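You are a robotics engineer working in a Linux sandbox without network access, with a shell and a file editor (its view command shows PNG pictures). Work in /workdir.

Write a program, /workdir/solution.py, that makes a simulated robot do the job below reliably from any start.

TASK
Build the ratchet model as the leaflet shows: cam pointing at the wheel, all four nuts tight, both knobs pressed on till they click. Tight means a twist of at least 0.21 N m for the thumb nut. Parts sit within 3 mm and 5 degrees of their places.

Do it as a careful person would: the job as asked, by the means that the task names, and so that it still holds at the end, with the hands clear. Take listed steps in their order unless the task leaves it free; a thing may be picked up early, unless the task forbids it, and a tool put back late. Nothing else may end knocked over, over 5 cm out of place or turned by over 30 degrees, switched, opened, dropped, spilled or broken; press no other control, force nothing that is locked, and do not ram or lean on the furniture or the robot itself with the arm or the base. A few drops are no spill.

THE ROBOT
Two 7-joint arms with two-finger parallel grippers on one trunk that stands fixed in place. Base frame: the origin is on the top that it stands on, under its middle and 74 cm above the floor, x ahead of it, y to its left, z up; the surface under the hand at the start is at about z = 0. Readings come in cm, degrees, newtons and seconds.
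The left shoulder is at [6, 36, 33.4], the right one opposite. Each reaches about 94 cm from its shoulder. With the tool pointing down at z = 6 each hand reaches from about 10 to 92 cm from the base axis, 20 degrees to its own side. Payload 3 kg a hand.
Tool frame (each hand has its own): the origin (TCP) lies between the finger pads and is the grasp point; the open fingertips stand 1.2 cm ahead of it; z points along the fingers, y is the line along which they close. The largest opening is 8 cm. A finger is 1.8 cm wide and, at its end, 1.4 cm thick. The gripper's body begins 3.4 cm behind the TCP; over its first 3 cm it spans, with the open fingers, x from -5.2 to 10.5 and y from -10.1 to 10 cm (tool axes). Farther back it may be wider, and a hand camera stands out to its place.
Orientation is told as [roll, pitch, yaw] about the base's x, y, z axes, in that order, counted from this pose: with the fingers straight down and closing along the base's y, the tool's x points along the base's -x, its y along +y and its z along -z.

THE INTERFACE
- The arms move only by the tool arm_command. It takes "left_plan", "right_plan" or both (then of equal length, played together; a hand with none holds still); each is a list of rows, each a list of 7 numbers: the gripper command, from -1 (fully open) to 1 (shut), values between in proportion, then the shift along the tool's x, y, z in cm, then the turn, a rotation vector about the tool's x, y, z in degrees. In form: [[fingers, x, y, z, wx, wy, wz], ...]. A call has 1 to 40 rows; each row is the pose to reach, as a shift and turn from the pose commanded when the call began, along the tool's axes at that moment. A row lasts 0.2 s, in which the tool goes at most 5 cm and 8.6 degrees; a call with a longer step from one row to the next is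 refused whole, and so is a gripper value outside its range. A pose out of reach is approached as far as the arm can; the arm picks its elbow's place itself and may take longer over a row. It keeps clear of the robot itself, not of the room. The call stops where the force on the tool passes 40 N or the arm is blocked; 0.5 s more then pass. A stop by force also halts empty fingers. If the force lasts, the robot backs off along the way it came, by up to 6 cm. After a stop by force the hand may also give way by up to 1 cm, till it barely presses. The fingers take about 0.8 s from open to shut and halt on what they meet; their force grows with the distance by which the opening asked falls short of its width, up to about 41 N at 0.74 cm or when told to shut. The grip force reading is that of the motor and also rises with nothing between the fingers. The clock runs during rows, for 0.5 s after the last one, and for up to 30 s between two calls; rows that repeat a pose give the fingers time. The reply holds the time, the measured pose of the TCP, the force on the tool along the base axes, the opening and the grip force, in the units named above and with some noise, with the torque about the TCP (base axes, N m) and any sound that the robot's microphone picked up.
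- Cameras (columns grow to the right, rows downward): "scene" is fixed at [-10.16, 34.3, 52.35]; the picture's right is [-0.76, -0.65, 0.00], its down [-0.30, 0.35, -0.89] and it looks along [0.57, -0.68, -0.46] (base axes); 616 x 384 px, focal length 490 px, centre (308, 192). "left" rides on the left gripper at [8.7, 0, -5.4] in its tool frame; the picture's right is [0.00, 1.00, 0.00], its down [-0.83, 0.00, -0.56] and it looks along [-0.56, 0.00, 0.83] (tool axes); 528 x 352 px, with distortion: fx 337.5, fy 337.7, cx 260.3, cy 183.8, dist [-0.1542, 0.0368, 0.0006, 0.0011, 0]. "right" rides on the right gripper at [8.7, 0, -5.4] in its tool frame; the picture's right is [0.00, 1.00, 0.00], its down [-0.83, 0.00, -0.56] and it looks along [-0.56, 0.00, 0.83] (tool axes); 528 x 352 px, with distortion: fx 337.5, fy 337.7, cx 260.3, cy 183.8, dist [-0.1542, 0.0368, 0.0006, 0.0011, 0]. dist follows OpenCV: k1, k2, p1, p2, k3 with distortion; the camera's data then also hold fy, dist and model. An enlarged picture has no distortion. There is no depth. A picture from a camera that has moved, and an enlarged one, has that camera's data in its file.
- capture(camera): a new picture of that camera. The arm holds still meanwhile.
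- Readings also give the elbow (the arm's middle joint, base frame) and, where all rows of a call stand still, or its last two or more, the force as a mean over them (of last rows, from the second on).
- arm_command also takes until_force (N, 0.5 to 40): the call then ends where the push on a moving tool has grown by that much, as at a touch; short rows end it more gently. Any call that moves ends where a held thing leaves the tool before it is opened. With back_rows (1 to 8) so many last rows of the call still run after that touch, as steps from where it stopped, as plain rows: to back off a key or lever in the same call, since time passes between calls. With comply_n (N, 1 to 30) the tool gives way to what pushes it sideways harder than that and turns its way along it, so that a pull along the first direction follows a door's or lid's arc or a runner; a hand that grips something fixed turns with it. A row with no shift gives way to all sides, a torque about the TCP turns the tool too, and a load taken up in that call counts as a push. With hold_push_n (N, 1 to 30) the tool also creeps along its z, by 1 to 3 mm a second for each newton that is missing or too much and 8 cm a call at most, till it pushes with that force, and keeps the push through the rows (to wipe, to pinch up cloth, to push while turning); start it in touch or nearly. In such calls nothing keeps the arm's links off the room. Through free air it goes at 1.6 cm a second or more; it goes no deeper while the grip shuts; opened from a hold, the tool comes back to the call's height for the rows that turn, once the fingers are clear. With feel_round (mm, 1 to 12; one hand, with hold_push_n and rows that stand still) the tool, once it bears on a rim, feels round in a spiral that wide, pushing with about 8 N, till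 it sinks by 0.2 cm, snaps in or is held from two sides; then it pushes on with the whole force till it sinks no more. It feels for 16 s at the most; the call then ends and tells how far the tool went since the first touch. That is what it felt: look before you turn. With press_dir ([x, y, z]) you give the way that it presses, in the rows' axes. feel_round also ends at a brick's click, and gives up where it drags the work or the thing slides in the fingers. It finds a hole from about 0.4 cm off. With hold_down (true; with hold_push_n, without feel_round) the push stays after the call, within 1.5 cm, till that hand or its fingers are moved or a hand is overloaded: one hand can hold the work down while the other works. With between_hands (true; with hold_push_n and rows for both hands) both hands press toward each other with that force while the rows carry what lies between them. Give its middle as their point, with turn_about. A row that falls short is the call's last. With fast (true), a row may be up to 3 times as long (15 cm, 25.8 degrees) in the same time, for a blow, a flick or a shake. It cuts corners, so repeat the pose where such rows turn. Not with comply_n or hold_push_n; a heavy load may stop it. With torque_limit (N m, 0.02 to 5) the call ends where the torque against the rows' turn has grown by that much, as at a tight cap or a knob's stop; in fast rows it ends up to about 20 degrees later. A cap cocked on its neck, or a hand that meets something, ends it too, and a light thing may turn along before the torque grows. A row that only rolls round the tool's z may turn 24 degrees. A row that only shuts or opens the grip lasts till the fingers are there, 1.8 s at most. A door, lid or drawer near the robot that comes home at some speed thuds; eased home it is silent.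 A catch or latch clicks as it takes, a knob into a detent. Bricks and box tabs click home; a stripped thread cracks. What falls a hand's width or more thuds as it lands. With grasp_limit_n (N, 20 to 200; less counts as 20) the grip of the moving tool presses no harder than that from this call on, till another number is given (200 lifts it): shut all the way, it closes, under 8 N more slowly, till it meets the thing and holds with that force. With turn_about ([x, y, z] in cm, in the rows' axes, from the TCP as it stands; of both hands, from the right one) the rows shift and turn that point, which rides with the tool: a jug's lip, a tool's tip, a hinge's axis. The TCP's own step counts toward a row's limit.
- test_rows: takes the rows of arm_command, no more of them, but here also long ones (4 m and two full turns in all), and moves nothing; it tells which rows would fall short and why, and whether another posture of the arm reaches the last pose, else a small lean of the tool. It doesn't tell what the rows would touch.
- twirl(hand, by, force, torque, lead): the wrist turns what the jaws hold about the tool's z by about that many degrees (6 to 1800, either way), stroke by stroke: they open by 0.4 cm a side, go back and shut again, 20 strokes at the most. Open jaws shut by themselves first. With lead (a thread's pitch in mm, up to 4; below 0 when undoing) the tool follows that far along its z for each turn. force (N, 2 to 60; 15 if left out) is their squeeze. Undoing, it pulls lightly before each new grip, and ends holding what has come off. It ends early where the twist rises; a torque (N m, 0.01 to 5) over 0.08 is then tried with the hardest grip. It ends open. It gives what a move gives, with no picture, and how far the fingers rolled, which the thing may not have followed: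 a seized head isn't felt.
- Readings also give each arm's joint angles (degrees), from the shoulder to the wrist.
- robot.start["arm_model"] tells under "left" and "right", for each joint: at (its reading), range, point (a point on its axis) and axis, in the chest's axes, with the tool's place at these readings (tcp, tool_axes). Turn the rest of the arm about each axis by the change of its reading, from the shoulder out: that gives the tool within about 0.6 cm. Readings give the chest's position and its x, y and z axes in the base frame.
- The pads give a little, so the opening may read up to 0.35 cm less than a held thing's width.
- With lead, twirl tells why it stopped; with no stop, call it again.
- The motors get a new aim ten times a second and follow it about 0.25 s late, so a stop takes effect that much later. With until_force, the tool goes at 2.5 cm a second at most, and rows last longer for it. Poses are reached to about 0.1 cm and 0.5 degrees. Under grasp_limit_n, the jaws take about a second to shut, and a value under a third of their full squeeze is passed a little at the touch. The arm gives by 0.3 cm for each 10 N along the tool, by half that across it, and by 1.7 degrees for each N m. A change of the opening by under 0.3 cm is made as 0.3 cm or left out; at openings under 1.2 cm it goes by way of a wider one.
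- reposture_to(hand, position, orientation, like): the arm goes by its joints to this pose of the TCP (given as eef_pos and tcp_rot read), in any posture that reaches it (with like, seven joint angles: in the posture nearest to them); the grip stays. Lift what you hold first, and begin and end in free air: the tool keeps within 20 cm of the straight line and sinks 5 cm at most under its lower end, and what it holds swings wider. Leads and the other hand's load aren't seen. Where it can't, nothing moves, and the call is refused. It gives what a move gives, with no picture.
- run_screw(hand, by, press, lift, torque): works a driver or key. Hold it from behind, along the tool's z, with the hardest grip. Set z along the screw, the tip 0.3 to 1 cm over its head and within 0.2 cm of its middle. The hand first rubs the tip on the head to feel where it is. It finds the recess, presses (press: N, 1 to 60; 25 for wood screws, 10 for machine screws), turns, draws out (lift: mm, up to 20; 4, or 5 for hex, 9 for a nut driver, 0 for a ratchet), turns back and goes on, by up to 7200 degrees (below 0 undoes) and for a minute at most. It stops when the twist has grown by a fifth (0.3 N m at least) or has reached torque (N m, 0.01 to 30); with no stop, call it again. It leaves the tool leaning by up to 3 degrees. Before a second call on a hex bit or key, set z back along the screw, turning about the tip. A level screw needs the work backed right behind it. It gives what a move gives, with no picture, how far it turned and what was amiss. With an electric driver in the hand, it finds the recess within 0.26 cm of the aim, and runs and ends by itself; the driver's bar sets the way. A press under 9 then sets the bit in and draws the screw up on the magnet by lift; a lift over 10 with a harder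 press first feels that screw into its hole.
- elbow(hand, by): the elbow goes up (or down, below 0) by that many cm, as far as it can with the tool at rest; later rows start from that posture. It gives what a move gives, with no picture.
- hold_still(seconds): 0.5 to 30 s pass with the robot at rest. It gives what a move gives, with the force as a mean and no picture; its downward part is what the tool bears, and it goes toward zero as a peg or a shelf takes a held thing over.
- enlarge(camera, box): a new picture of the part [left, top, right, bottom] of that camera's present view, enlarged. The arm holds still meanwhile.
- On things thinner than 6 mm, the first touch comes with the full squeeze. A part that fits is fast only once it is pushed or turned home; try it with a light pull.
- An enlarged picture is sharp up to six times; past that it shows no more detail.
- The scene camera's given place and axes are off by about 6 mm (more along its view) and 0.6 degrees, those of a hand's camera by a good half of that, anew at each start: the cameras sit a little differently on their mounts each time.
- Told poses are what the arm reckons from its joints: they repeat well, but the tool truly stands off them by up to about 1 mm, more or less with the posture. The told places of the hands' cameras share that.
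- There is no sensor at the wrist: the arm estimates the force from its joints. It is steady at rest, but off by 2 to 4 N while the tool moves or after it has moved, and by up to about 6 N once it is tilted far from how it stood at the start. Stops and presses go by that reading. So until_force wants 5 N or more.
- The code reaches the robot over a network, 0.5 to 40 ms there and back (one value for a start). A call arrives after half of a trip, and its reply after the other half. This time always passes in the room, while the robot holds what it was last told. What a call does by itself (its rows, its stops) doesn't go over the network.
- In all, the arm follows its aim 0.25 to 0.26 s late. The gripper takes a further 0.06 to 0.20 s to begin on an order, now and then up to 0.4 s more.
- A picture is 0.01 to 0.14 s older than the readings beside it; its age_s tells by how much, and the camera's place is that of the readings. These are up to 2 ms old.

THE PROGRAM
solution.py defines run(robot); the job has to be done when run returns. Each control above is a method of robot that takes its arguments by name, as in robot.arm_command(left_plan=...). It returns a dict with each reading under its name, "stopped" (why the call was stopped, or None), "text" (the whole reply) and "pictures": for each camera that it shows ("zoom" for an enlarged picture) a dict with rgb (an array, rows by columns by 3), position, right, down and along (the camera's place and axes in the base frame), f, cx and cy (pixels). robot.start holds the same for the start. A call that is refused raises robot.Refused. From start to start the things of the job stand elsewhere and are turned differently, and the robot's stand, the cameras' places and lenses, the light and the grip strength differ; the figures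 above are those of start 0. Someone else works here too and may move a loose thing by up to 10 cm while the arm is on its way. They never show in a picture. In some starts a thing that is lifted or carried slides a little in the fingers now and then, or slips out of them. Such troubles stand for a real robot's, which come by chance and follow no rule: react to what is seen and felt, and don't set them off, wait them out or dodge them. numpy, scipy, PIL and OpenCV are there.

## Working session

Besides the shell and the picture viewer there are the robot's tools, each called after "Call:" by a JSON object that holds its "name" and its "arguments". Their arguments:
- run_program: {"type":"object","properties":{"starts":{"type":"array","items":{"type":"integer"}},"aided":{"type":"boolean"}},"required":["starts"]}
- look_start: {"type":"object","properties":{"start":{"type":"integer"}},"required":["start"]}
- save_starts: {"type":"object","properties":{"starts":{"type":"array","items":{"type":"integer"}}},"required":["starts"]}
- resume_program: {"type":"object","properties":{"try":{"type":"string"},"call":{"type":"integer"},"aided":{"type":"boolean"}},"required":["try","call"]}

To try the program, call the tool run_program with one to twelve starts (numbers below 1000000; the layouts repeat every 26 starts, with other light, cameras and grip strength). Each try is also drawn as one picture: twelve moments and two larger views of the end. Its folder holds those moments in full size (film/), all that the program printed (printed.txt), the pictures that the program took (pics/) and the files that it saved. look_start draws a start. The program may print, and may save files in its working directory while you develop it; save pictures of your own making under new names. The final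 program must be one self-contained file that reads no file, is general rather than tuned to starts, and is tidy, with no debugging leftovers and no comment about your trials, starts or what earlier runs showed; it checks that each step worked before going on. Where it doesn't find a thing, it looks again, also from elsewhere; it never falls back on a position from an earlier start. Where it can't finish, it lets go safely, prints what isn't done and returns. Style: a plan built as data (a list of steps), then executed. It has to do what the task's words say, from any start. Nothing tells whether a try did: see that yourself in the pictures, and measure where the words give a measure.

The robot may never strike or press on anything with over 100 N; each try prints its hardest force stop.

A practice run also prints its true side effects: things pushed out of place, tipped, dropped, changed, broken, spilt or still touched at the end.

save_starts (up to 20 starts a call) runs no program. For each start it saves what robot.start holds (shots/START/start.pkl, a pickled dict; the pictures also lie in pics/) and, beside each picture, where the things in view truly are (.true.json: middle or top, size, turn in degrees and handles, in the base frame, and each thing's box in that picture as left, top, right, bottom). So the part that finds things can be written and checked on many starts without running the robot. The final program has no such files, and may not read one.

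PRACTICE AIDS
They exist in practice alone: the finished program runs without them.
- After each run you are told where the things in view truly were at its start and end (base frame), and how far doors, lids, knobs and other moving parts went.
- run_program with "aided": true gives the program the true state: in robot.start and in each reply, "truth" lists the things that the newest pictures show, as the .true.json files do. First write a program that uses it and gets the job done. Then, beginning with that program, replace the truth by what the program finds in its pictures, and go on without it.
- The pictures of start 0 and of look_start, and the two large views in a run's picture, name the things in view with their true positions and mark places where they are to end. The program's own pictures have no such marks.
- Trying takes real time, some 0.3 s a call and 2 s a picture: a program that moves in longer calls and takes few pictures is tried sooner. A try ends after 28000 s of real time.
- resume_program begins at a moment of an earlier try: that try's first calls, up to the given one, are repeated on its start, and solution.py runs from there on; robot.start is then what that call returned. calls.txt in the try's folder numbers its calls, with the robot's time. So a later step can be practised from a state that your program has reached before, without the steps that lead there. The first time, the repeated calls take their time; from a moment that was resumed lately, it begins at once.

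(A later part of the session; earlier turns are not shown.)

```bash
cd /workdir && cat src/8_planner.py
```

```text
# ---------------------------------------------------------------- ways to take a thing and to put it down

CARRY_HEIGHT = 10.5    # of a part's underside above the table: clear of the studs and shafts
LIFTS = (CARRY_HEIGHT, 4.5)    # how far straight up from a grasp; the second where there is no room for the first
LEANS = (0, 12, -12, 24, -22, 36, -30, 45, 52, 58)


@dataclass
class Approach:
    """A pose at which the hand works, and the posture above it from which the arm goes straight down."""
    tool: np.ndarray
    joints: np.ndarray
    hover: np.ndarray
    lift: float
    opening: float
    cost: float


@dataclass
class Way:
    """One hold that serves both to take a thing and to put it down.  A rough one turns the thing as it shuts."""
    arm: Arm
    thing: Thing
    take: Approach
    put: Approach
    rough: bool = False


def grip_for(kind, yaw, lean):
    """The tool's pose in a part's frame: leaning about the closing line, with the fingertips at their height."""
    depth = FINGERTIP * np.cos(np.radians(lean)) + 0.9 * abs(np.sin(np.radians(lean)))
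    return upright(0, 0, kind.tips + depth, yaw) @ pose(axes=turn("y", lean) @ FINGERS_DOWN)


def turned_round(kind, frame):
    """The poses that are as good as this one for a part of this kind."""
    return [frame] if kind.closing else [frame @ upright(0, 0, 0, yaw) for yaw in range(0, 360, 15)]


def stances(arms, leans):
    """Pairs of an arm and a lean: upright before leaning, the first arm before the second."""
    return sorted(itertools.product(arms, leans), key=lambda pair: abs(pair[1]) + 20 * arms.index(pair[0]))


def release_opening(kind):
    return kind.width + 0.45


class Planner:
    """Finds ways for a hand to come down on one thing and on the place where it is to go."""

    def __init__(self, room, thing):
        room.update([thing])
        self.room, self.thing, self.kind = room, thing, thing.kind
        self.others = [other for other in room.things if other is not thing]
        self.near, self.wide = grown(room.fixtures, 0.25), grown(room.fixtures, 1)

    def hand_cost(self, tool, opening, also=()):
        """0 where the hand has room, more where it is cramped, None where it does not fit."""
        points = carry(tool, hand_points(opening))
        wall = self.room.to_walls(points).min()
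        if length(tool[:2, 3]) < 25:
            wall = min(wall, 0.5 + ball_gaps(points, np.zeros(len(points)), MAST[:22, :3], MAST[:22, 3]))
        if wall < 0.6 or (points[:, 2] - at_cells(self.near, points)).min() < 0.15:
            return None
        gap = min([1] + [thing.clearance(points) for thing in (*self.others, *also)
                         if apart(thing.frame, tool) < thing.kind.extent + 14])
        if gap < 0.15:
            return None
        return 10.0 * (wall < 1.6) + 10.0 * ((points[:, 2] - at_cells(self.wide, points)).min() < 0.15) + 20 * (1 - gap)

    def approaches(self, arm, tools, openings, lifts, also=(), extra_cost=lambda tool: 0):
        """Ways to reach any of some tool poses from above, the cheap ones first."""
        fitting = []
        for tool in (tool for tool in tools if all(np.abs((tool - failed) * (2, 2, 2, 0.3)).max() > 0.2 for failed in arm.failed)):
            fits = [(cost + 4 * rank + extra_cost(tool), opening) for rank, opening in enumerate(openings)
                    if (cost := self.hand_cost(tool, opening, also)) is not None]
            fitting += [(*min(fits), tool)] if fits else []
        fitting.sort(key=lambda fit: fit[0])
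        for lift, first in itertools.product(lifts, range(0, len(fitting), 24)):
            batch = fitting[first:first + 24]
            postures = [arm.chain.postures(tool) for _, _, tool in batch]
            joints, which = np.vstack(postures), np.repeat(range(len(batch)), list(map(len, postures)))
            hovers, costs = arm.rises(joints, lift)
            costs = costs + np.array([cost for cost, _, _ in batch])[which] + lifts[0] - lift
            for k in sorted((np.where(which == index, costs, np.inf).argmin() for index in set(which[costs < np.inf])),
                            key=lambda k: costs[k]):
                _, opening, tool = batch[which[k]]
                if all(self.hand_cost(raised(tool, rise), opening) is not None for rise in np.linspace(1.5, lift, 4)):
                    yield Approach(tool, joints[k], hovers[k], lift, opening, costs[k])

    def puts(self, arm, grip, goals, **preference):
        tools = [frame @ grip for goal in goals for frame in turned_round(self.kind, goal)]
        return self.approaches(arm, tools, [release_opening(self.kind)], [CARRY_HEIGHT - goals[0][2, 3]], **preference)

    def ways(self, arms, start, goals, leans=LEANS):
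        """Proper holds that take the thing from a pose to any of some goals, best first."""
        kind = self.kind
        for arm, lean in stances(arms, leans):
            found = []
            for grip in (grip_for(kind, yaw, lean) for yaw in kind.closing or (0,)):
                tools, openings = [frame @ grip for frame in turned_round(kind, start)], (kind.width + 1.6, kind.width + 0.8)
                takes = list(itertools.islice(self.approaches(arm, tools, openings, LIFTS, [Thing(kind, start)]), 3))
                put = next(self.puts(arm, grip, goals), None) if takes else None
                found += [Way(arm, self.thing, take, put) for take in takes if put]
            yield from sorted(found, key=lambda way: way.take.cost + way.put.cost)

    def sweep(self, arm):
        """An upright hold on a round thing from which the hand can turn far, and how far it can."""
        grip, opening, angles = grip_for(self.kind, 0, 0), self.kind.width + 0.8, np.arange(-155.0, 156, 5)
        tools, options = [frame @ grip for frame in turned_round(self.kind, self.thing.frame)], []
        for approach in self.approaches(arm, tools, [opening], [CARRY_HEIGHT - self.thing.frame[2, 3]]):
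            turns = angles[angles >= approach.joints[6]] - approach.joints[6]
            joints = approach.joints + turns[:, None] * np.eye(7)[6]
            free = (arm.gap(joints, working=True, other=arm.other.rest) > 0.7) & np.array(
                [self.hand_cost(tool, opening) is not None for tool in arm.chain.tool(joints)], bool)
            stroke = turns[np.logical_and.accumulate(free)].max(initial=0)
            options += [(approach.cost + 6000 / stroke, approach, stroke)] if stroke > 60 else []
        return min(options, key=lambda option: option[0], default=None)

    def rough_ways(self, arms, spots):
        """Holds at any turn and off the middle, for a thing in a tight corner: the shutting fingers pull it in."""
        kind, yaws = self.kind, range(0, 360, 15)
        for arm, lean in stances(arms, LEANS):
            grip = raised(grip_for(kind, 0, lean), 0.7 - kind.tips if kind in (BLOCK, SPACER) else 0)
            tools = [self.thing.frame @ upright(along, 0, 0, yaw) @ pose((0, aside, 0)) @ grip
                     for along in kind.spine for yaw in yaws for aside in (0, 1.3, -1.3, 2.5, -2.5)]
            tools = [tool for tool in tools if all(self.hand_cost(tool, opening) is not None for opening in (2.0, 4.5))]
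            takes = self.approaches(arm, tools, (4.5, 6.2, OPEN), LIFTS, [self.thing],
                                    lambda tool: 3 * length(tool[:2, 3] - carry(self.thing.frame, kind.middle)[:2]))
            for take in itertools.islice(takes, 3):
                puts = (put for spot in spots for put in self.approaches(
                    arm, [upright(*spot, yaw) @ grip for yaw in yaws], [OPEN], [CARRY_HEIGHT]))
                yield from (Way(arm, self.thing, take, put, rough=True) for put in itertools.islice(puts, 1))

    def free_spots(self, arms, reserved):
        """Places on the table with room for the thing and for a hand, the most open one first."""
        heights = np.maximum(self.room.heights([self.thing]), reserved * np.float32(BASE.height))
        clear, open_above = (ndimage.distance_transform_edt(heights <= limit) * CELL for limit in (0, 4.5))
        clear = clear - self.kind.extent
        robot = np.min([length(MAP[..., :2] - foot) for foot in [(0, 0)] + [arm.chain.foot[:2, 3] for arm in arms]], 0)
        scores = np.minimum.reduce([4 * clear, open_above, self.room.to_walls(MAP), robot - 11]).clip(None, 12)
        scores -= 0.05 * length(MAP[..., :2] - (34, -25)) + 99 * ((clear < 1) | (scores < 3) | (MAP[..., 0] < 14))
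        for _ in range(6):
            spot = MAP[np.unravel_index(scores.argmax(), CELLS)]
            if scores.max() > -50:
                yield spot
            scores[length(MAP - spot) < 8] = -99

    def relays(self, arms, goal, leans, reserved=False):
        """Holds that take the thing to a free spot, from which another hold takes it to its goal if it has one."""
        spots = []
        for spot in self.free_spots(arms, reserved):
            stops = [upright(*spot, yaw) for yaw in range(0, 360, 30 if self.kind.closing else 360)]
            stops = [stop for stop in stops if goal is None or any(self.ways(arms, stop, [goal], leans))]
            if stops:
                spots.append(spot)
                yield from self.ways(arms, self.thing.frame, stops)
        yield from self.rough_ways(arms, spots) if spots else ()


# ---------------------------------------------------------------- drawing the base out to where the hands can work on it

GRIP_ON_POSTS = [(*MAIN_POST, FACE + 1.6)] + [(*stud, FACE + 5.6) for stud in STUDS]
# places on the base, and how far from a shoulder they must be for the work on them
ROOM_FOR_WORKS, ROOM_FOR_SPACERS, ROOM_FOR_NUTS = (PAWL_PINS + BLOCK_PINS + [MAIN_POST], 21.0), (STUDS, 17.5), (STUDS, 22.5)
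POST_OPENING = 3.0
GYRATION = 66.0    # cm squared: how the base's friction is spread, and so how readily it turns when it is drawn


@dataclass
class Haul:
    """A straight pull on one of the base's posts."""
    arm: Arm
    post: np.ndarray
    take: Approach
    shift: np.ndarray
    swept: np.ndarray     # the cells of the map that it needs free
    blockers: list


def crowding(room, arms, frames, need, spare=0.0):
    """For each pose of the base: by how many cm some places on it are too near the robot's body or the fixed things."""
    places, radius = need
    places = np.array([carry(frame, [(*place, 0) for place in places]) for frame in frames])
    shoulders = np.min([length(places[..., :2] - arm.chain.foot[:2, 3]) for arm in arms], 0)
    tall = np.minimum(at_cells(ndimage.distance_transform_edt(room.fixtures < 9) * CELL, places), room.to_walls(places) - 6)
    room_left = np.min([shoulders - radius, length(places) - min(radius - 4, 15.5), tall - 7], 0)
    return (spare - room_left).clip(0).sum(1)


def drawn_along(frame, post, way, distance):
    """The poses that the base takes, cm by cm, when one of its posts is drawn along a direction."""
    frames = [frame]
    for _ in range(distance):
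        place = carry(frames[-1], post) * (1, 1, 0)
        lever = place[:2] - frames[-1][:2, 3]
        spin = np.degrees((lever[0] * way[1] - lever[1] * way[0]) / (GYRATION + lever @ lever))
        frames.append(upright(*place + way, spin) @ pose(-place) @ frames[-1])
    return frames


def hauls(room, arms, base, need):
    """Pulls that bring the base nearer to meeting a need for room, best first."""
    planner, slab, options = Planner(room, base), BASE.prisms[0], []
    rim = np.vstack([np.linspace(a, b, 8) for a, b in zip(slab.corners([0]), np.roll(slab.corners([0]), 1, 0))])
    outlines = [np.vstack([carry(thing.frame, prism.corners([0])) for prism in thing.kind.prisms]) for thing in planner.others]
    points, firsts = np.vstack(outlines), np.cumsum([0] + list(map(len, outlines)))[:-1]
    for post, heading in itertools.product(np.array(GRIP_ON_POSTS), range(0, 360, 15)):
        way = turn("z", heading)[:, 0]
        frames = drawn_along(base.frame, post, way, 14)
        gaps = np.array([length((np.abs(carry(inverse(frame), points)[:, :2]) - slab.outline[0]).clip(0)) for frame in frames])
        gaps = np.minimum.reduceat(gaps, firsts, axis=1)
        blocking = np.logical_or.accumulate(gaps < np.minimum(gaps[0] - 0.3, 2.5 + 0.1 * np.arange(15)[:, None]))
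        stuck = np.logical_or.accumulate([at_cells(planner.wide, carry(frame, rim)).any() for frame in frames])
        pushed = max(0, (base.frame[:3, :3] @ post) @ -way)
        options += [(blocking[n] @ [2.5 + 0.6 * thing.kind.extent for thing in planner.others] + (0.3 + 0.05 * pushed) * n, post, heading, frames[:n + 1], blocking[n])
                    for n in range(2, 15) if not stuck[n]]
    ends = [option[3][-1] for option in options] + [base.frame]
    now, later = (crowding(room, arms, ends, need, spare=1.2) for need in (need, ROOM_FOR_NUTS))
    costs = 8 * now[:-1] + 0.6 * later[:-1].clip(None, 20) + 3 * (later[:-1] > 1) + [option[0] for option in options]
    for index in (index for index in np.argsort(costs)[:200] if now[index] < 0.7 * now[-1]):
        _, post, heading, frames, blocking = options[index]
        shift, blockers = (len(frames) - 1) * turn("z", heading)[:, 0], list(itertools.compress(planner.others, blocking))
        planner.others = [thing for thing in room.things if thing is not base and thing not in blockers]
        tools = [upright(*carry(base.frame, post), heading + side) @ pose(axes=FINGERS_DOWN) for side in (90, 270)]
        tools = [tool for tool in tools if all(
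            planner.hand_cost(pose(share * shift) @ tool, POST_OPENING, [Thing(BASE, frame)]) is not None
            for share, frame in zip(np.linspace(0, 1, len(frames)), frames))]
        for arm in arms:
            for take in planner.approaches(arm, tools, [POST_OPENING], [CARRY_HEIGHT + 1 - post[2]], [base]):
                path, possible = arm.chain.follow(take.joints[None], shift)
                if (possible and arm.gap(path, working=True, other=arm.other.rest).min() > 0.5
                        and arm.rises(path[-1], take.lift)[1] < np.inf):
                    swept = np.max([outline_mask(Thing(BASE, frame), slab)[0] for frame in frames], 0)
                    yield Haul(arm, post, take, shift, grown(swept, 4), blockers)
        planner.others = [thing for thing in room.things if thing is not base]
```

```bash
cd /workdir && cat src/9_job.py
```

```text
# ---------------------------------------------------------------- the work

IN_HAND = (0.15, 0.15, 0.05, 0, 0, 2)
ON_SEAT = (0.05, 0.05, 0.5, 0, 0, 10)
THREAD_LEAD = 0.125 / 360    # cm for each degree
TRIES = 6


@dataclass
class Place:
    """Where a part belongs on the base."""
    kind: Kind
    seat: np.ndarray    # its pose when it is home
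    entry: float        # height of the top of what it goes onto
    rest: float = 0.0   # how high over its seat it stays until it is screwed or pressed home


class Builder:
    """Carries out the steps of the plan."""

    def __init__(self, robot):
        self.room = Room()
        self.scene = Scene(self.room)
        self.arms = [Arm(robot, side, self.room) for side in ("right", "left")]
        self.arms[0].other, self.arms[1].other = self.arms[::-1]
        for arm in self.arms:
            arm.camera = Camera(arm)
        self.arm = self.arms[0]    # the one at work
        self.origin = None         # where its load was taken up

    @property
    def base(self):
        return self.scene.things(BASE)[0]

    def seated(self, place):
        """The part that has been put in a place, if any."""
        return next((thing for thing in self.scene.things(place.kind)
                     if thing.seat is not None and apart(thing.seat, place.seat) < 1), None)

    # ------------------------------------------------------------ looking

    def clear_up(self):
        """Take both hands from wherever they start to their resting places, high over the table."""
        balls = np.vstack([arm.chain.balls(arm.joints) for arm in self.arms])
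        radii = np.tile(BALLS[:, 3], 2) + 2
        near_walls = [(np.array([0.0, 1.0]), -52.0), (np.array([-1.0, 0.0]), -72.0)]
        self.room.walls = [(normal, min(offset, (balls[:, :2] @ normal - radii).min())) for normal, offset in near_walls]
        for arm in self.arms[::-1]:
            if arm.tool[2, 3] < TALLEST + 6:
                arm.move(raised(arm.tool, TALLEST + 6 - arm.tool[2, 3]), until_force=15)
            arm.travel(arm.rest)
        self.room.walls = near_walls

    def survey(self):
        """Find the wall, the fixed things and the parts, and measure the right hand's camera on the base."""
        self.clear_up()
        scene, camera = self.scene, self.arm.camera
        for eye, target in (((34, -36, 52), (36, -46, 0)), ((38, -32, 56), (38, -54, 0)), ((30, -26, 50), (32, -40, 0))):
            views = scene.look_from(camera, eye, target)
            if wall := side_wall(*table_masks(views)[:2]):
                break
        else:
            raise Trouble("the table's edge was not found")
        self.room.walls[0], scene.stations = wall, [views]
        scene.scan(camera, views)
        for x, y, target_x, target_y in STATIONS:
            with suppress(Trouble):
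                scene.stations.append(scene.look_from(camera, (x, wall[1] + y, 48), (target_x, wall[1] + target_y, 0)))
                scene.scan(camera, scene.stations[-1])
        scene.chart()
        scene.search(camera, self.arm.tool[:3, 3], [BASE])
        if not scene.things(BASE):
            raise Trouble("the base was not found")
        scene.calibrate(camera)
        scene.chart()
        if scene.missing():
            scene.search(camera, self.arm.tool[:3, 3])
            scene.chart()

    def use(self, arm):
        """Make an arm the working one."""
        self.room.update([arm.load])
        arm.other.travel(arm.other.rest)
        self.arm = arm
        if not arm.camera.calibrated:
            self.scene.look_from(arm.camera, (34, -8, 50), (34, -12, 0))
            self.scene.calibrate(arm.camera)

    def close_up(self, thing, margin):
        return self.arm.camera.close(carry(thing.frame, thing.kind.middle), min(thing.kind.reach + margin, 6))

    def measure_base(self, views):
        base = self.base
        others = [thing for thing in self.scene.others(base)]
        match = refine(BASE, base.frame, views, others, (0.5, 0.5, 0.08, 0.1, 0.1, 2))
        if DEBUG: DEBUG('base', views, BASE, base.frame, [match])
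        if match.support < 0.6:
            raise Astray(base)
        self.scene.move_base(match.frame)

    def measure_seated(self, thing):
        """See how a part sits on the base; returns how far it is from its seat."""
        self.measure_base([self.arm.camera.wide()])
        views = [self.close_up(thing, 1.0)] + [self.arm.camera.wide() for _ in range(thing.kind is COVER)]
        match = refine(thing.kind, thing.frame, views, self.scene.others(thing), ON_SEAT)
        if DEBUG: DEBUG('placed', views, thing.kind, thing.frame, [match])
        if match.support < 0.45:
            raise Astray(thing, "is not in its place")
        return unscrew(inverse(thing.frame) @ match.frame)

    def check_hold(self):
        """See how the load sits in the fingers."""
        arm, thing = self.arm, self.arm.load
        views = [self.close_up(thing, 0.6)]
        match = locate(thing.kind, thing.frame, views, reach=0.3, slack=IN_HAND)
        if DEBUG: DEBUG('hold', views, thing.kind, thing.frame, [match])
        if match.support > 0.5:
            arm.grip, thing.frame = inverse(arm.tool) @ match.frame, match.frame

    # ------------------------------------------------------------ taking and putting down

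    def come_over(self, arm, approach):
        self.use(arm)
        arm.travel(approach.hover)
        if not arm.load:
            arm.set_fingers(approach.opening)
        arm.settle()

    def descend(self, approach, tool):
        """Go down from over a pose to it, with empty fingers; tells whether the way was free."""
        arm = self.arm
        arm.failed.append(approach.tool)
        arm.move(raised(tool, 0.75 * approach.lift))
        free = not arm.move(tool, until_force=8)["stopped"]
        if free:
            arm.failed.pop()
        return free

    def take(self, way):
        arm, thing, approach, kind = way.arm, way.thing, way.take, way.thing.kind
        grip, others = inverse(thing.frame) @ approach.tool, self.scene.others(thing)

        def note(match, least):
            if match.support < least:
                raise Astray(thing)
            thing.frame = match.frame if kind.closing else pose(match.frame[:3, 3], thing.frame[:3, :3])

        self.come_over(arm, approach)
        views = [self.close_up(thing, 1.2)] + [arm.camera.wide() for _ in range(kind is COVER)]
        match = locate(kind, thing.frame, views, others)
        if DEBUG: DEBUG('hover', views, kind, thing.frame, [match])
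        note(match, 0.5)
        if not self.descend(approach, thing.frame @ grip):
            raise Astray(thing)
        if not way.rough:
            views.append(self.close_up(thing, 0.6))
            near = locate(kind, thing.frame, views[-1:], others, 0.3)
            if DEBUG: DEBUG('grasp', views, kind, thing.frame, [near])
            note(near, 0.4)
            note(refine(kind, near.frame, views, others, (0.2, 0.2, 0.1, 0, 0, 2), (0.2, 0.1)), 0.3)
            arm.move(thing.frame @ grip)
        arm.set_fingers(0)
        if arm.width < 0.8 or not (way.rough or -0.5 < arm.width - kind.width < 0.25):
            raise Astray(thing)
        if way.rough:
            thing.frame = pose(arm.tool[:3, 1] * ((arm.tool - thing.frame)[:3, 3] @ arm.tool[:3, 1])) @ thing.frame
        arm.load, arm.grip = thing, inverse(arm.tool) @ thing.frame
        self.origin = Approach(arm.tool, arm.joints, approach.hover, approach.lift, approach.opening, 0)
        if arm.move(raised(arm.tool, approach.lift))["stopped"]:
            raise Trouble(f"the {kind.name} caught on something")

    def set_down(self, approach):
        """Put the load on the table, and look where it stands."""
        arm, thing = self.arm, self.arm.load
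        self.come_over(arm, approach)
        arm.move(raised(approach.tool, 2), until_force=10)
        arm.move(raised(approach.tool, -0.3), step=0.3, until_force=7)
        arm.load, thing.frame = None, upright(*thing.frame[:2, 3], 0, yaw_of(thing.frame))
        arm.set_fingers(min(arm.width + 0.8, max(approach.opening, arm.width + 0.5)))
        arm.move(raised(approach.tool, approach.lift))
        self.room.update()
        return thing

    def relay(self, way):
        self.take(way)
        thing = self.set_down(way.put)
        if way.rough:
            self.scene.review(self.arm.camera, thing.frame[:3, 3], [thing])

    def fetch(self, place):
        """Take up a part for a place, in a hold that will put it there."""
        leans = (0,) if place.kind is NUT else LEANS
        for _ in range(4):
            goal = self.base.frame @ place.seat
            self.scene.search(self.arm.camera, goal[:3, 3], [place.kind])
            loose = sorted((thing for thing in self.scene.things(place.kind) if thing.seat is None),
                           key=lambda thing: apart(thing.frame, goal))
            if not loose:
                raise Trouble(f"no {place.kind.name} was found")
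            planners = [Planner(self.room, thing) for thing in loose]
            if way := first(way for planner in planners for way in planner.ways(self.arms, planner.thing.frame, [goal], leans)):
                return self.take(way)
            if way := first(way for planner in planners for way in planner.relays(self.arms, goal, leans)):
                self.relay(way)
            elif not self.make_room(([place.seat[:2, 3]], 26.0)):
                break
        raise Trouble(f"no way was found to bring the {place.kind.name} to its place")

    # ------------------------------------------------------------ building

    def make_room(self, need):
        """Draw the base away from the robot's body until some places on it can be worked on; tells whether it was moved."""
        for count in range(8):
            if not crowding(self.room, self.arms, [self.base.frame], need)[0]:
                break
            haul = first(hauls(self.room, self.arms, self.base, need))
            if not haul:
                break
            if not haul.blockers:
                self.draw_base(haul)
            for thing in haul.blockers:
                way = first(Planner(self.room, thing).relays(self.arms, None, LEANS, haul.swept))
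                if not way:
                    raise Trouble(f"the {thing.kind.name} cannot be moved out of the base's way")
                self.relay(way)
        return count > 0

    def draw_base(self, haul):
        arm, base = haul.arm, self.base
        grip = inverse(base.frame) @ haul.take.tool
        self.come_over(arm, haul.take)
        self.measure_base([arm.camera.wide()])
        if not self.descend(haul.take, base.frame @ grip):
            raise Astray(base)
        arm.set_fingers(0)
        if not 0.5 < arm.width < 1.4:
            raise Astray(base)
        start, level = base.frame @ grip, arm.tool[2, 3]
        pieces = int(length(haul.shift) / 4) + 1
        for share in np.arange(1, pieces + 1) / pieces:
            if arm.move(pose(share * haul.shift + (0, 0, 0.2)) @ start, step=0.15)["stopped"] or arm.width < 0.5:
                arm.failed.append(haul.take.tool)
                break
            if DEBUG: print('   drawn', arm.force, arm.width)
        arm.set_fingers(POST_OPENING)
        place = arm.tool[:3, 3] * (1, 1, 0)
        arm.move(raised(arm.tool, haul.take.lift + level - arm.tool[2, 3]))
        distance = round(length(place[:2] - start[:2, 3]))
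        spin = yaw_of(drawn_along(base.frame, haul.post, haul.shift / length(haul.shift), distance)[-1])
        guesses = [upright(*place, spin + error) @ pose(-haul.post * (1, 1, 0)) for error in (0, 6, -6, 12, -12, 18, -18)]
        self.scene.move_base(guesses[0])
        self.room.update()
        self.scene.find_base(self.scene.look_over(arm.camera, base.frame[:3, 3]), guesses)
        if DEBUG: print('   base turned', wrapped(yaw_of(base.frame) - spin).round(), 'more than thought')

    def bring(self, place):
        """Carry the load to just above what it goes onto; returns the seat that it is lined up with, and the approach."""
        arm, thing = self.arm, self.arm.load
        middle = self.base.frame[:2, 3]
        approach = first(Planner(self.room, thing).puts(
            arm, inverse(arm.grip), [self.base.frame @ place.seat], extra_cost=lambda tool: tool[:2, 0] @ (middle - tool[:2, 3])))
        if not approach:
            raise Trouble(f"this hold does not bring the {thing.kind.name} to its place")
        seat = inverse(self.base.frame) @ approach.tool @ arm.grip
        seat = place.seat if thing.kind.closing else pose(place.seat[:3, 3], turn("z", yaw_of(seat)))

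        def go_to(height, **guards):
            return arm.move(raised(self.base.frame @ seat, height - seat[2, 3]) @ inverse(arm.grip), **guards)

        self.come_over(arm, approach)
        self.check_hold()
        views = [arm.camera.wide()]
        self.measure_base(views)
        arm.failed.append(approach.tool)
        go_to(CARRY_HEIGHT - 1.5)
        go_to(place.entry + 0.7, until_force=10)
        self.check_hold()
        self.measure_base(views + [arm.camera.wide()])
        go_to(place.entry + 0.3, step=0.3)
        return seat, approach

    def lower(self, place, seat):
        """Let the load down its post, feeling for the way in if it comes to stand on the rim."""
        arm, thing = self.arm, self.arm.load
        goal = raised(self.base.frame @ seat, place.rest)
        rim = place.entry - goal[2, 3]
        for force in (7, 10, 10, 12):
            arm.move(raised(goal, -0.25) @ inverse(arm.grip), step=0.3, until_force=force)
            height = thing.frame[2, 3] - goal[2, 3]
            if DEBUG: print('   down %.2f' % height, arm.force)
            if height < 0.15:
                return
            if force == 10 and height > rim - min(0.5, rim / 2):
                arm.play(np.zeros((3, 6)), hold_push_n=8, feel_round=3, press_dir=(-arm.tool[2, :3]).tolist())
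                if thing.frame[2, 3] < goal[2, 3] + height - 0.15:
                    goal = pose((*thing.frame[:2, 3], goal[2, 3]), goal[:3, :3])
        if height > rim - min(0.7, rim / 2):
            raise Trouble(f"the {thing.kind.name} does not go onto its post")

    def put(self, place):
        """Fetch a part and put it on its post."""
        if self.seated(place):
            return
        self.fetch(place)
        arm, thing = self.arm, self.arm.load
        seat, approach = self.bring(place)
        self.lower(place, seat)
        arm.load, thing.seat = None, raised(seat, place.rest)
        arm.failed.clear()
        self.scene.move_base(self.base.frame)
        arm.set_fingers(release_opening(thing.kind))
        arm.move(raised(arm.tool, approach.lift))
        arm.set_fingers(OPEN)
        error = self.measure_seated(thing)
        if DEBUG: print('   placed', error[[0, 1, 2, 5]].round(2))

    def twists(self):
        """The twist against the hand as it rolls on in small steps."""
        readings = []
        for _ in range(12):
            self.arm.roll(5)
            readings.append(self.arm.twist)
        self.arm.roll(0)
        return np.array(readings)

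    def tighten(self, place):
        """Screw a nut down stroke by stroke, until the fingers feel it hold and slide round it."""
        nut = self.seated(place)
        planner = Planner(self.room, nut)
        options = [(option, arm) for arm in self.arms if (option := planner.sweep(arm))]
        if not options:
            raise Trouble("there is no room to turn the nut")
        (_, approach, stroke), arm = min(options, key=lambda pair: pair[0][0] + 25 * self.arms.index(pair[1]))
        grip = inverse(nut.frame) @ approach.tool
        self.come_over(arm, approach)
        self.measure_base([arm.camera.wide()])
        if not self.descend(approach, nut.frame @ grip):
            raise Astray(self.base)
        idle = self.twists().mean()
        arm.roll(-60)
        turned, needed = 0, (nut.seat[2, 3] - place.seat[2, 3]) / THREAD_LEAD
        while turned < needed + 1500:
            arm.move(nut.frame @ grip, step=0.3)
            start = arm.joints[6]
            arm.set_fingers(0)
            if abs(arm.width - NUT.width) > 0.3:
                raise Astray(nut, "is not in its place")
            if turned > needed - 100:
                twists = self.twists() - idle
                if DEBUG: print('   twists %.0f idle %.2f' % (turned - needed, idle), twists.round(2), arm.force)
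                if np.sort(twists)[-3:].mean() > 0.2:
                    arm.roll(min(30, stroke - 60))
                    break
            left = stroke - (arm.joints[6] - start)
            arm.roll(left, 0.1 + min(left * THREAD_LEAD, nut.seat[2, 3] - place.seat[2, 3]), torque_limit=0.3)
            turned += arm.joints[6] - start
            nut.seat = raised(nut.seat, -min((arm.joints[6] - start) * THREAD_LEAD, nut.seat[2, 3] - place.seat[2, 3]))
            self.scene.move_base(self.base.frame)
            if DEBUG: print('   stroke %.0f/%.0f z %.2f' % (arm.joints[6] - start, stroke, arm.tool[2, 3]), arm.force, arm.joints.round(), arm.twist)
            arm.set_fingers(approach.opening)
            arm.roll(start - arm.joints[6], -0.1)
        else:
            raise Trouble("the nut does not come tight")
        nut.seat = pose(place.seat[:3, 3], nut.seat[:3, :3])
        arm.set_fingers(approach.opening)
        arm.move(raised(arm.tool, approach.lift + place.rest))
        arm.set_fingers(OPEN)
        error = self.measure_seated(nut)
        if DEBUG: print('   nut home', error[[0, 1, 2]].round(2))

    def press(self, place):
        """Press a knob down its shaft with shut fingers until it clicks."""
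        knob = self.seated(place)
        planner, top = Planner(self.room, knob), pose((0, 0, place.kind.height + FINGERTIP), FINGERS_DOWN)
        tools = [frame @ top for frame in turned_round(place.kind, knob.frame)]
        arm, approach = first((arm, approach) for arm in self.arms for approach in planner.approaches(arm, tools, [0], [3.0])) or (None, None)
        if not approach:
            raise Trouble(f"the {knob.kind.name} is out of reach")
        grip = inverse(knob.frame) @ approach.tool
        self.come_over(arm, approach)
        self.measure_base([arm.camera.wide()])
        arm.move(raised(knob.frame @ grip, 0.5), until_force=10)
        clicked = False
        for force in (28, 33):
            reply = arm.move(raised(knob.frame @ grip, -1.8), step=0.08, until_force=force)
            clicked = "snap" in reply["text"] or "click" in reply["text"]
            if DEBUG: print('   pressed', clicked, arm.force, (arm.tool - knob.frame @ grip)[:3, 3].round(2))
            arm.move(raised(knob.frame @ grip, 0.5))
            if clicked:
                break
        arm.move(raised(knob.frame @ grip, approach.lift))
        if not clicked:
            raise Trouble(f"the {knob.kind.name} did not click")
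        knob.seat = pose(place.seat[:3, 3], knob.seat[:3, :3])

    def withdraw(self):
        self.room.update()
        for arm in (self.arm, self.arm.other):
            arm.travel(arm.rest)

    # ------------------------------------------------------------ when something goes wrong

    def back_off(self):
        """Let go of what is not carried, rise from the work, and put any load back where it came from."""
        arm = self.arm
        if not arm.load and arm.fingers == 1 and arm.width > 0.3:
            arm.set_fingers(arm.width + 0.7)
        with suppress(Trouble):
            lowest = arm.load.frame[2, 3] if arm.load else arm.tool[2, 3] - 2
            if lowest < CARRY_HEIGHT:
                arm.move(raised(arm.tool, CARRY_HEIGHT - lowest))
        return [self.set_down(self.origin)] if arm.load else []

    def recover(self, trouble):
        """Back off and bring what is known of the table up to date."""
        doubted, scene = self.back_off(), self.scene
        if not self.arm.camera.calibrated:
            self.use(self.arms[0])
        if not self.arm.camera.calibrated:
            return
        thing = getattr(trouble, "thing", None)
        self.arm.set_fingers(OPEN)
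        if thing and thing.kind is not BASE and thing.seat is None:
            doubted.append(thing)
        else:
            scene.find_base(scene.look_over(self.arm.camera, self.base.frame[:3, 3]))
        for thing in doubted:
            scene.review(self.arm.camera, thing.frame[:3, 3], [thing])
            scene.search(self.arm.camera, thing.frame[:3, 3], [thing.kind])

    def attempt(self, step):
        """Carry out a step, with several tries; returns the last trouble if it could not be done."""
        trouble = None
        for _ in range(TRIES):
            try:
                if trouble:
                    self.recover(trouble)
                step.action(self, *step.arguments)
                return None
            except Trouble as error:
                print(f"{step.words}: {error}")
                trouble = error
        return trouble


# ---------------------------------------------------------------- the plan

@dataclass
class Step:
    words: str
    action: object
    arguments: tuple = ()


def first(items):
    return next(iter(items), None)


def putting(place, where):
    return Step(f"put the {place.kind.name} {where}", Builder.put, (place,))


STATIONS = [(32, 42, 34, 40), (34, 70, 36, 70), (22, 55, 14, 55), (26, 18, 18, 14), (52, 15, 56, 11)]
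STUD_TOP = FACE + 5.7
NUTS = [Place(NUT, upright(*stud, 5.88), STUD_TOP, rest=0.74) for stud in STUDS]
KNOBS = [Place(YELLOW_KNOB, upright(*CAM_PIN, 6.1), FACE + 5.8, rest=0.18),
         Place(PURPLE_KNOB, upright(*MAIN_POST, 6.1), FACE + 6.0, rest=0.18)]
PLAN = [
    Step("find the parts", Builder.survey),
    Step("make room for the works", Builder.make_room, (ROOM_FOR_WORKS,)),
    putting(Place(BUSH, upright(*MAIN_POST, FACE), FACE + 2.8), "on the main post"),
    putting(Place(WHEEL, upright(*MAIN_POST, FACE + 1.0), FACE + 2.8), "on the bush"),
    putting(Place(GREEN_PAWL, upright(*PAWL_PINS[0], FACE), FACE + 2.2), "on its pin"),
    putting(Place(RED_PAWL, upright(*PAWL_PINS[1], FACE), FACE + 2.2), "on its pin"),
    putting(Place(CAM, upright(*CAM_PIN, FACE), FACE + 2.2), "between the pawls, pointing at the wheel"),
    putting(Place(BLOCK, upright(1.8, 5.2, FACE), FACE + 1.6), "beside the green pawl"),
    putting(Place(BLOCK, upright(1.8, -5.2, FACE, 180), FACE + 1.6), "beside the red pawl"),
    Step("make room for the spacers", Builder.make_room, (ROOM_FOR_SPACERS,)),
    *(putting(Place(SPACER, upright(*stud, FACE), STUD_TOP), f"on stud {n}") for n, stud in enumerate(STUDS, 1)),
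    putting(Place(COVER, upright(0, 0, FACE + 3.8), FACE + 6.0), "on the spacers"),
    Step("make room for the nuts", Builder.make_room, (ROOM_FOR_NUTS,)),
    *(step for n, place in enumerate(NUTS, 1)
      for step in (putting(place, f"on stud {n}"), Step(f"tighten nut {n}", Builder.tighten, (place,)))),
    *(step for place in KNOBS
      for step in (putting(place, "on its shaft"), Step(f"press the {place.kind.name} on", Builder.press, (place,)))),
    Step("take the hands clear", Builder.withdraw),
]


def run(robot):
    builder = Builder(robot)
    for number, step in enumerate(PLAN):
        if builder.attempt(step):
            with suppress(Trouble):
                builder.back_off()
                builder.withdraw()
            print("Not done: " + "; ".join(step.words for step in PLAN[number:]) + ".")
            return
    print("The ratchet model is built.")
```

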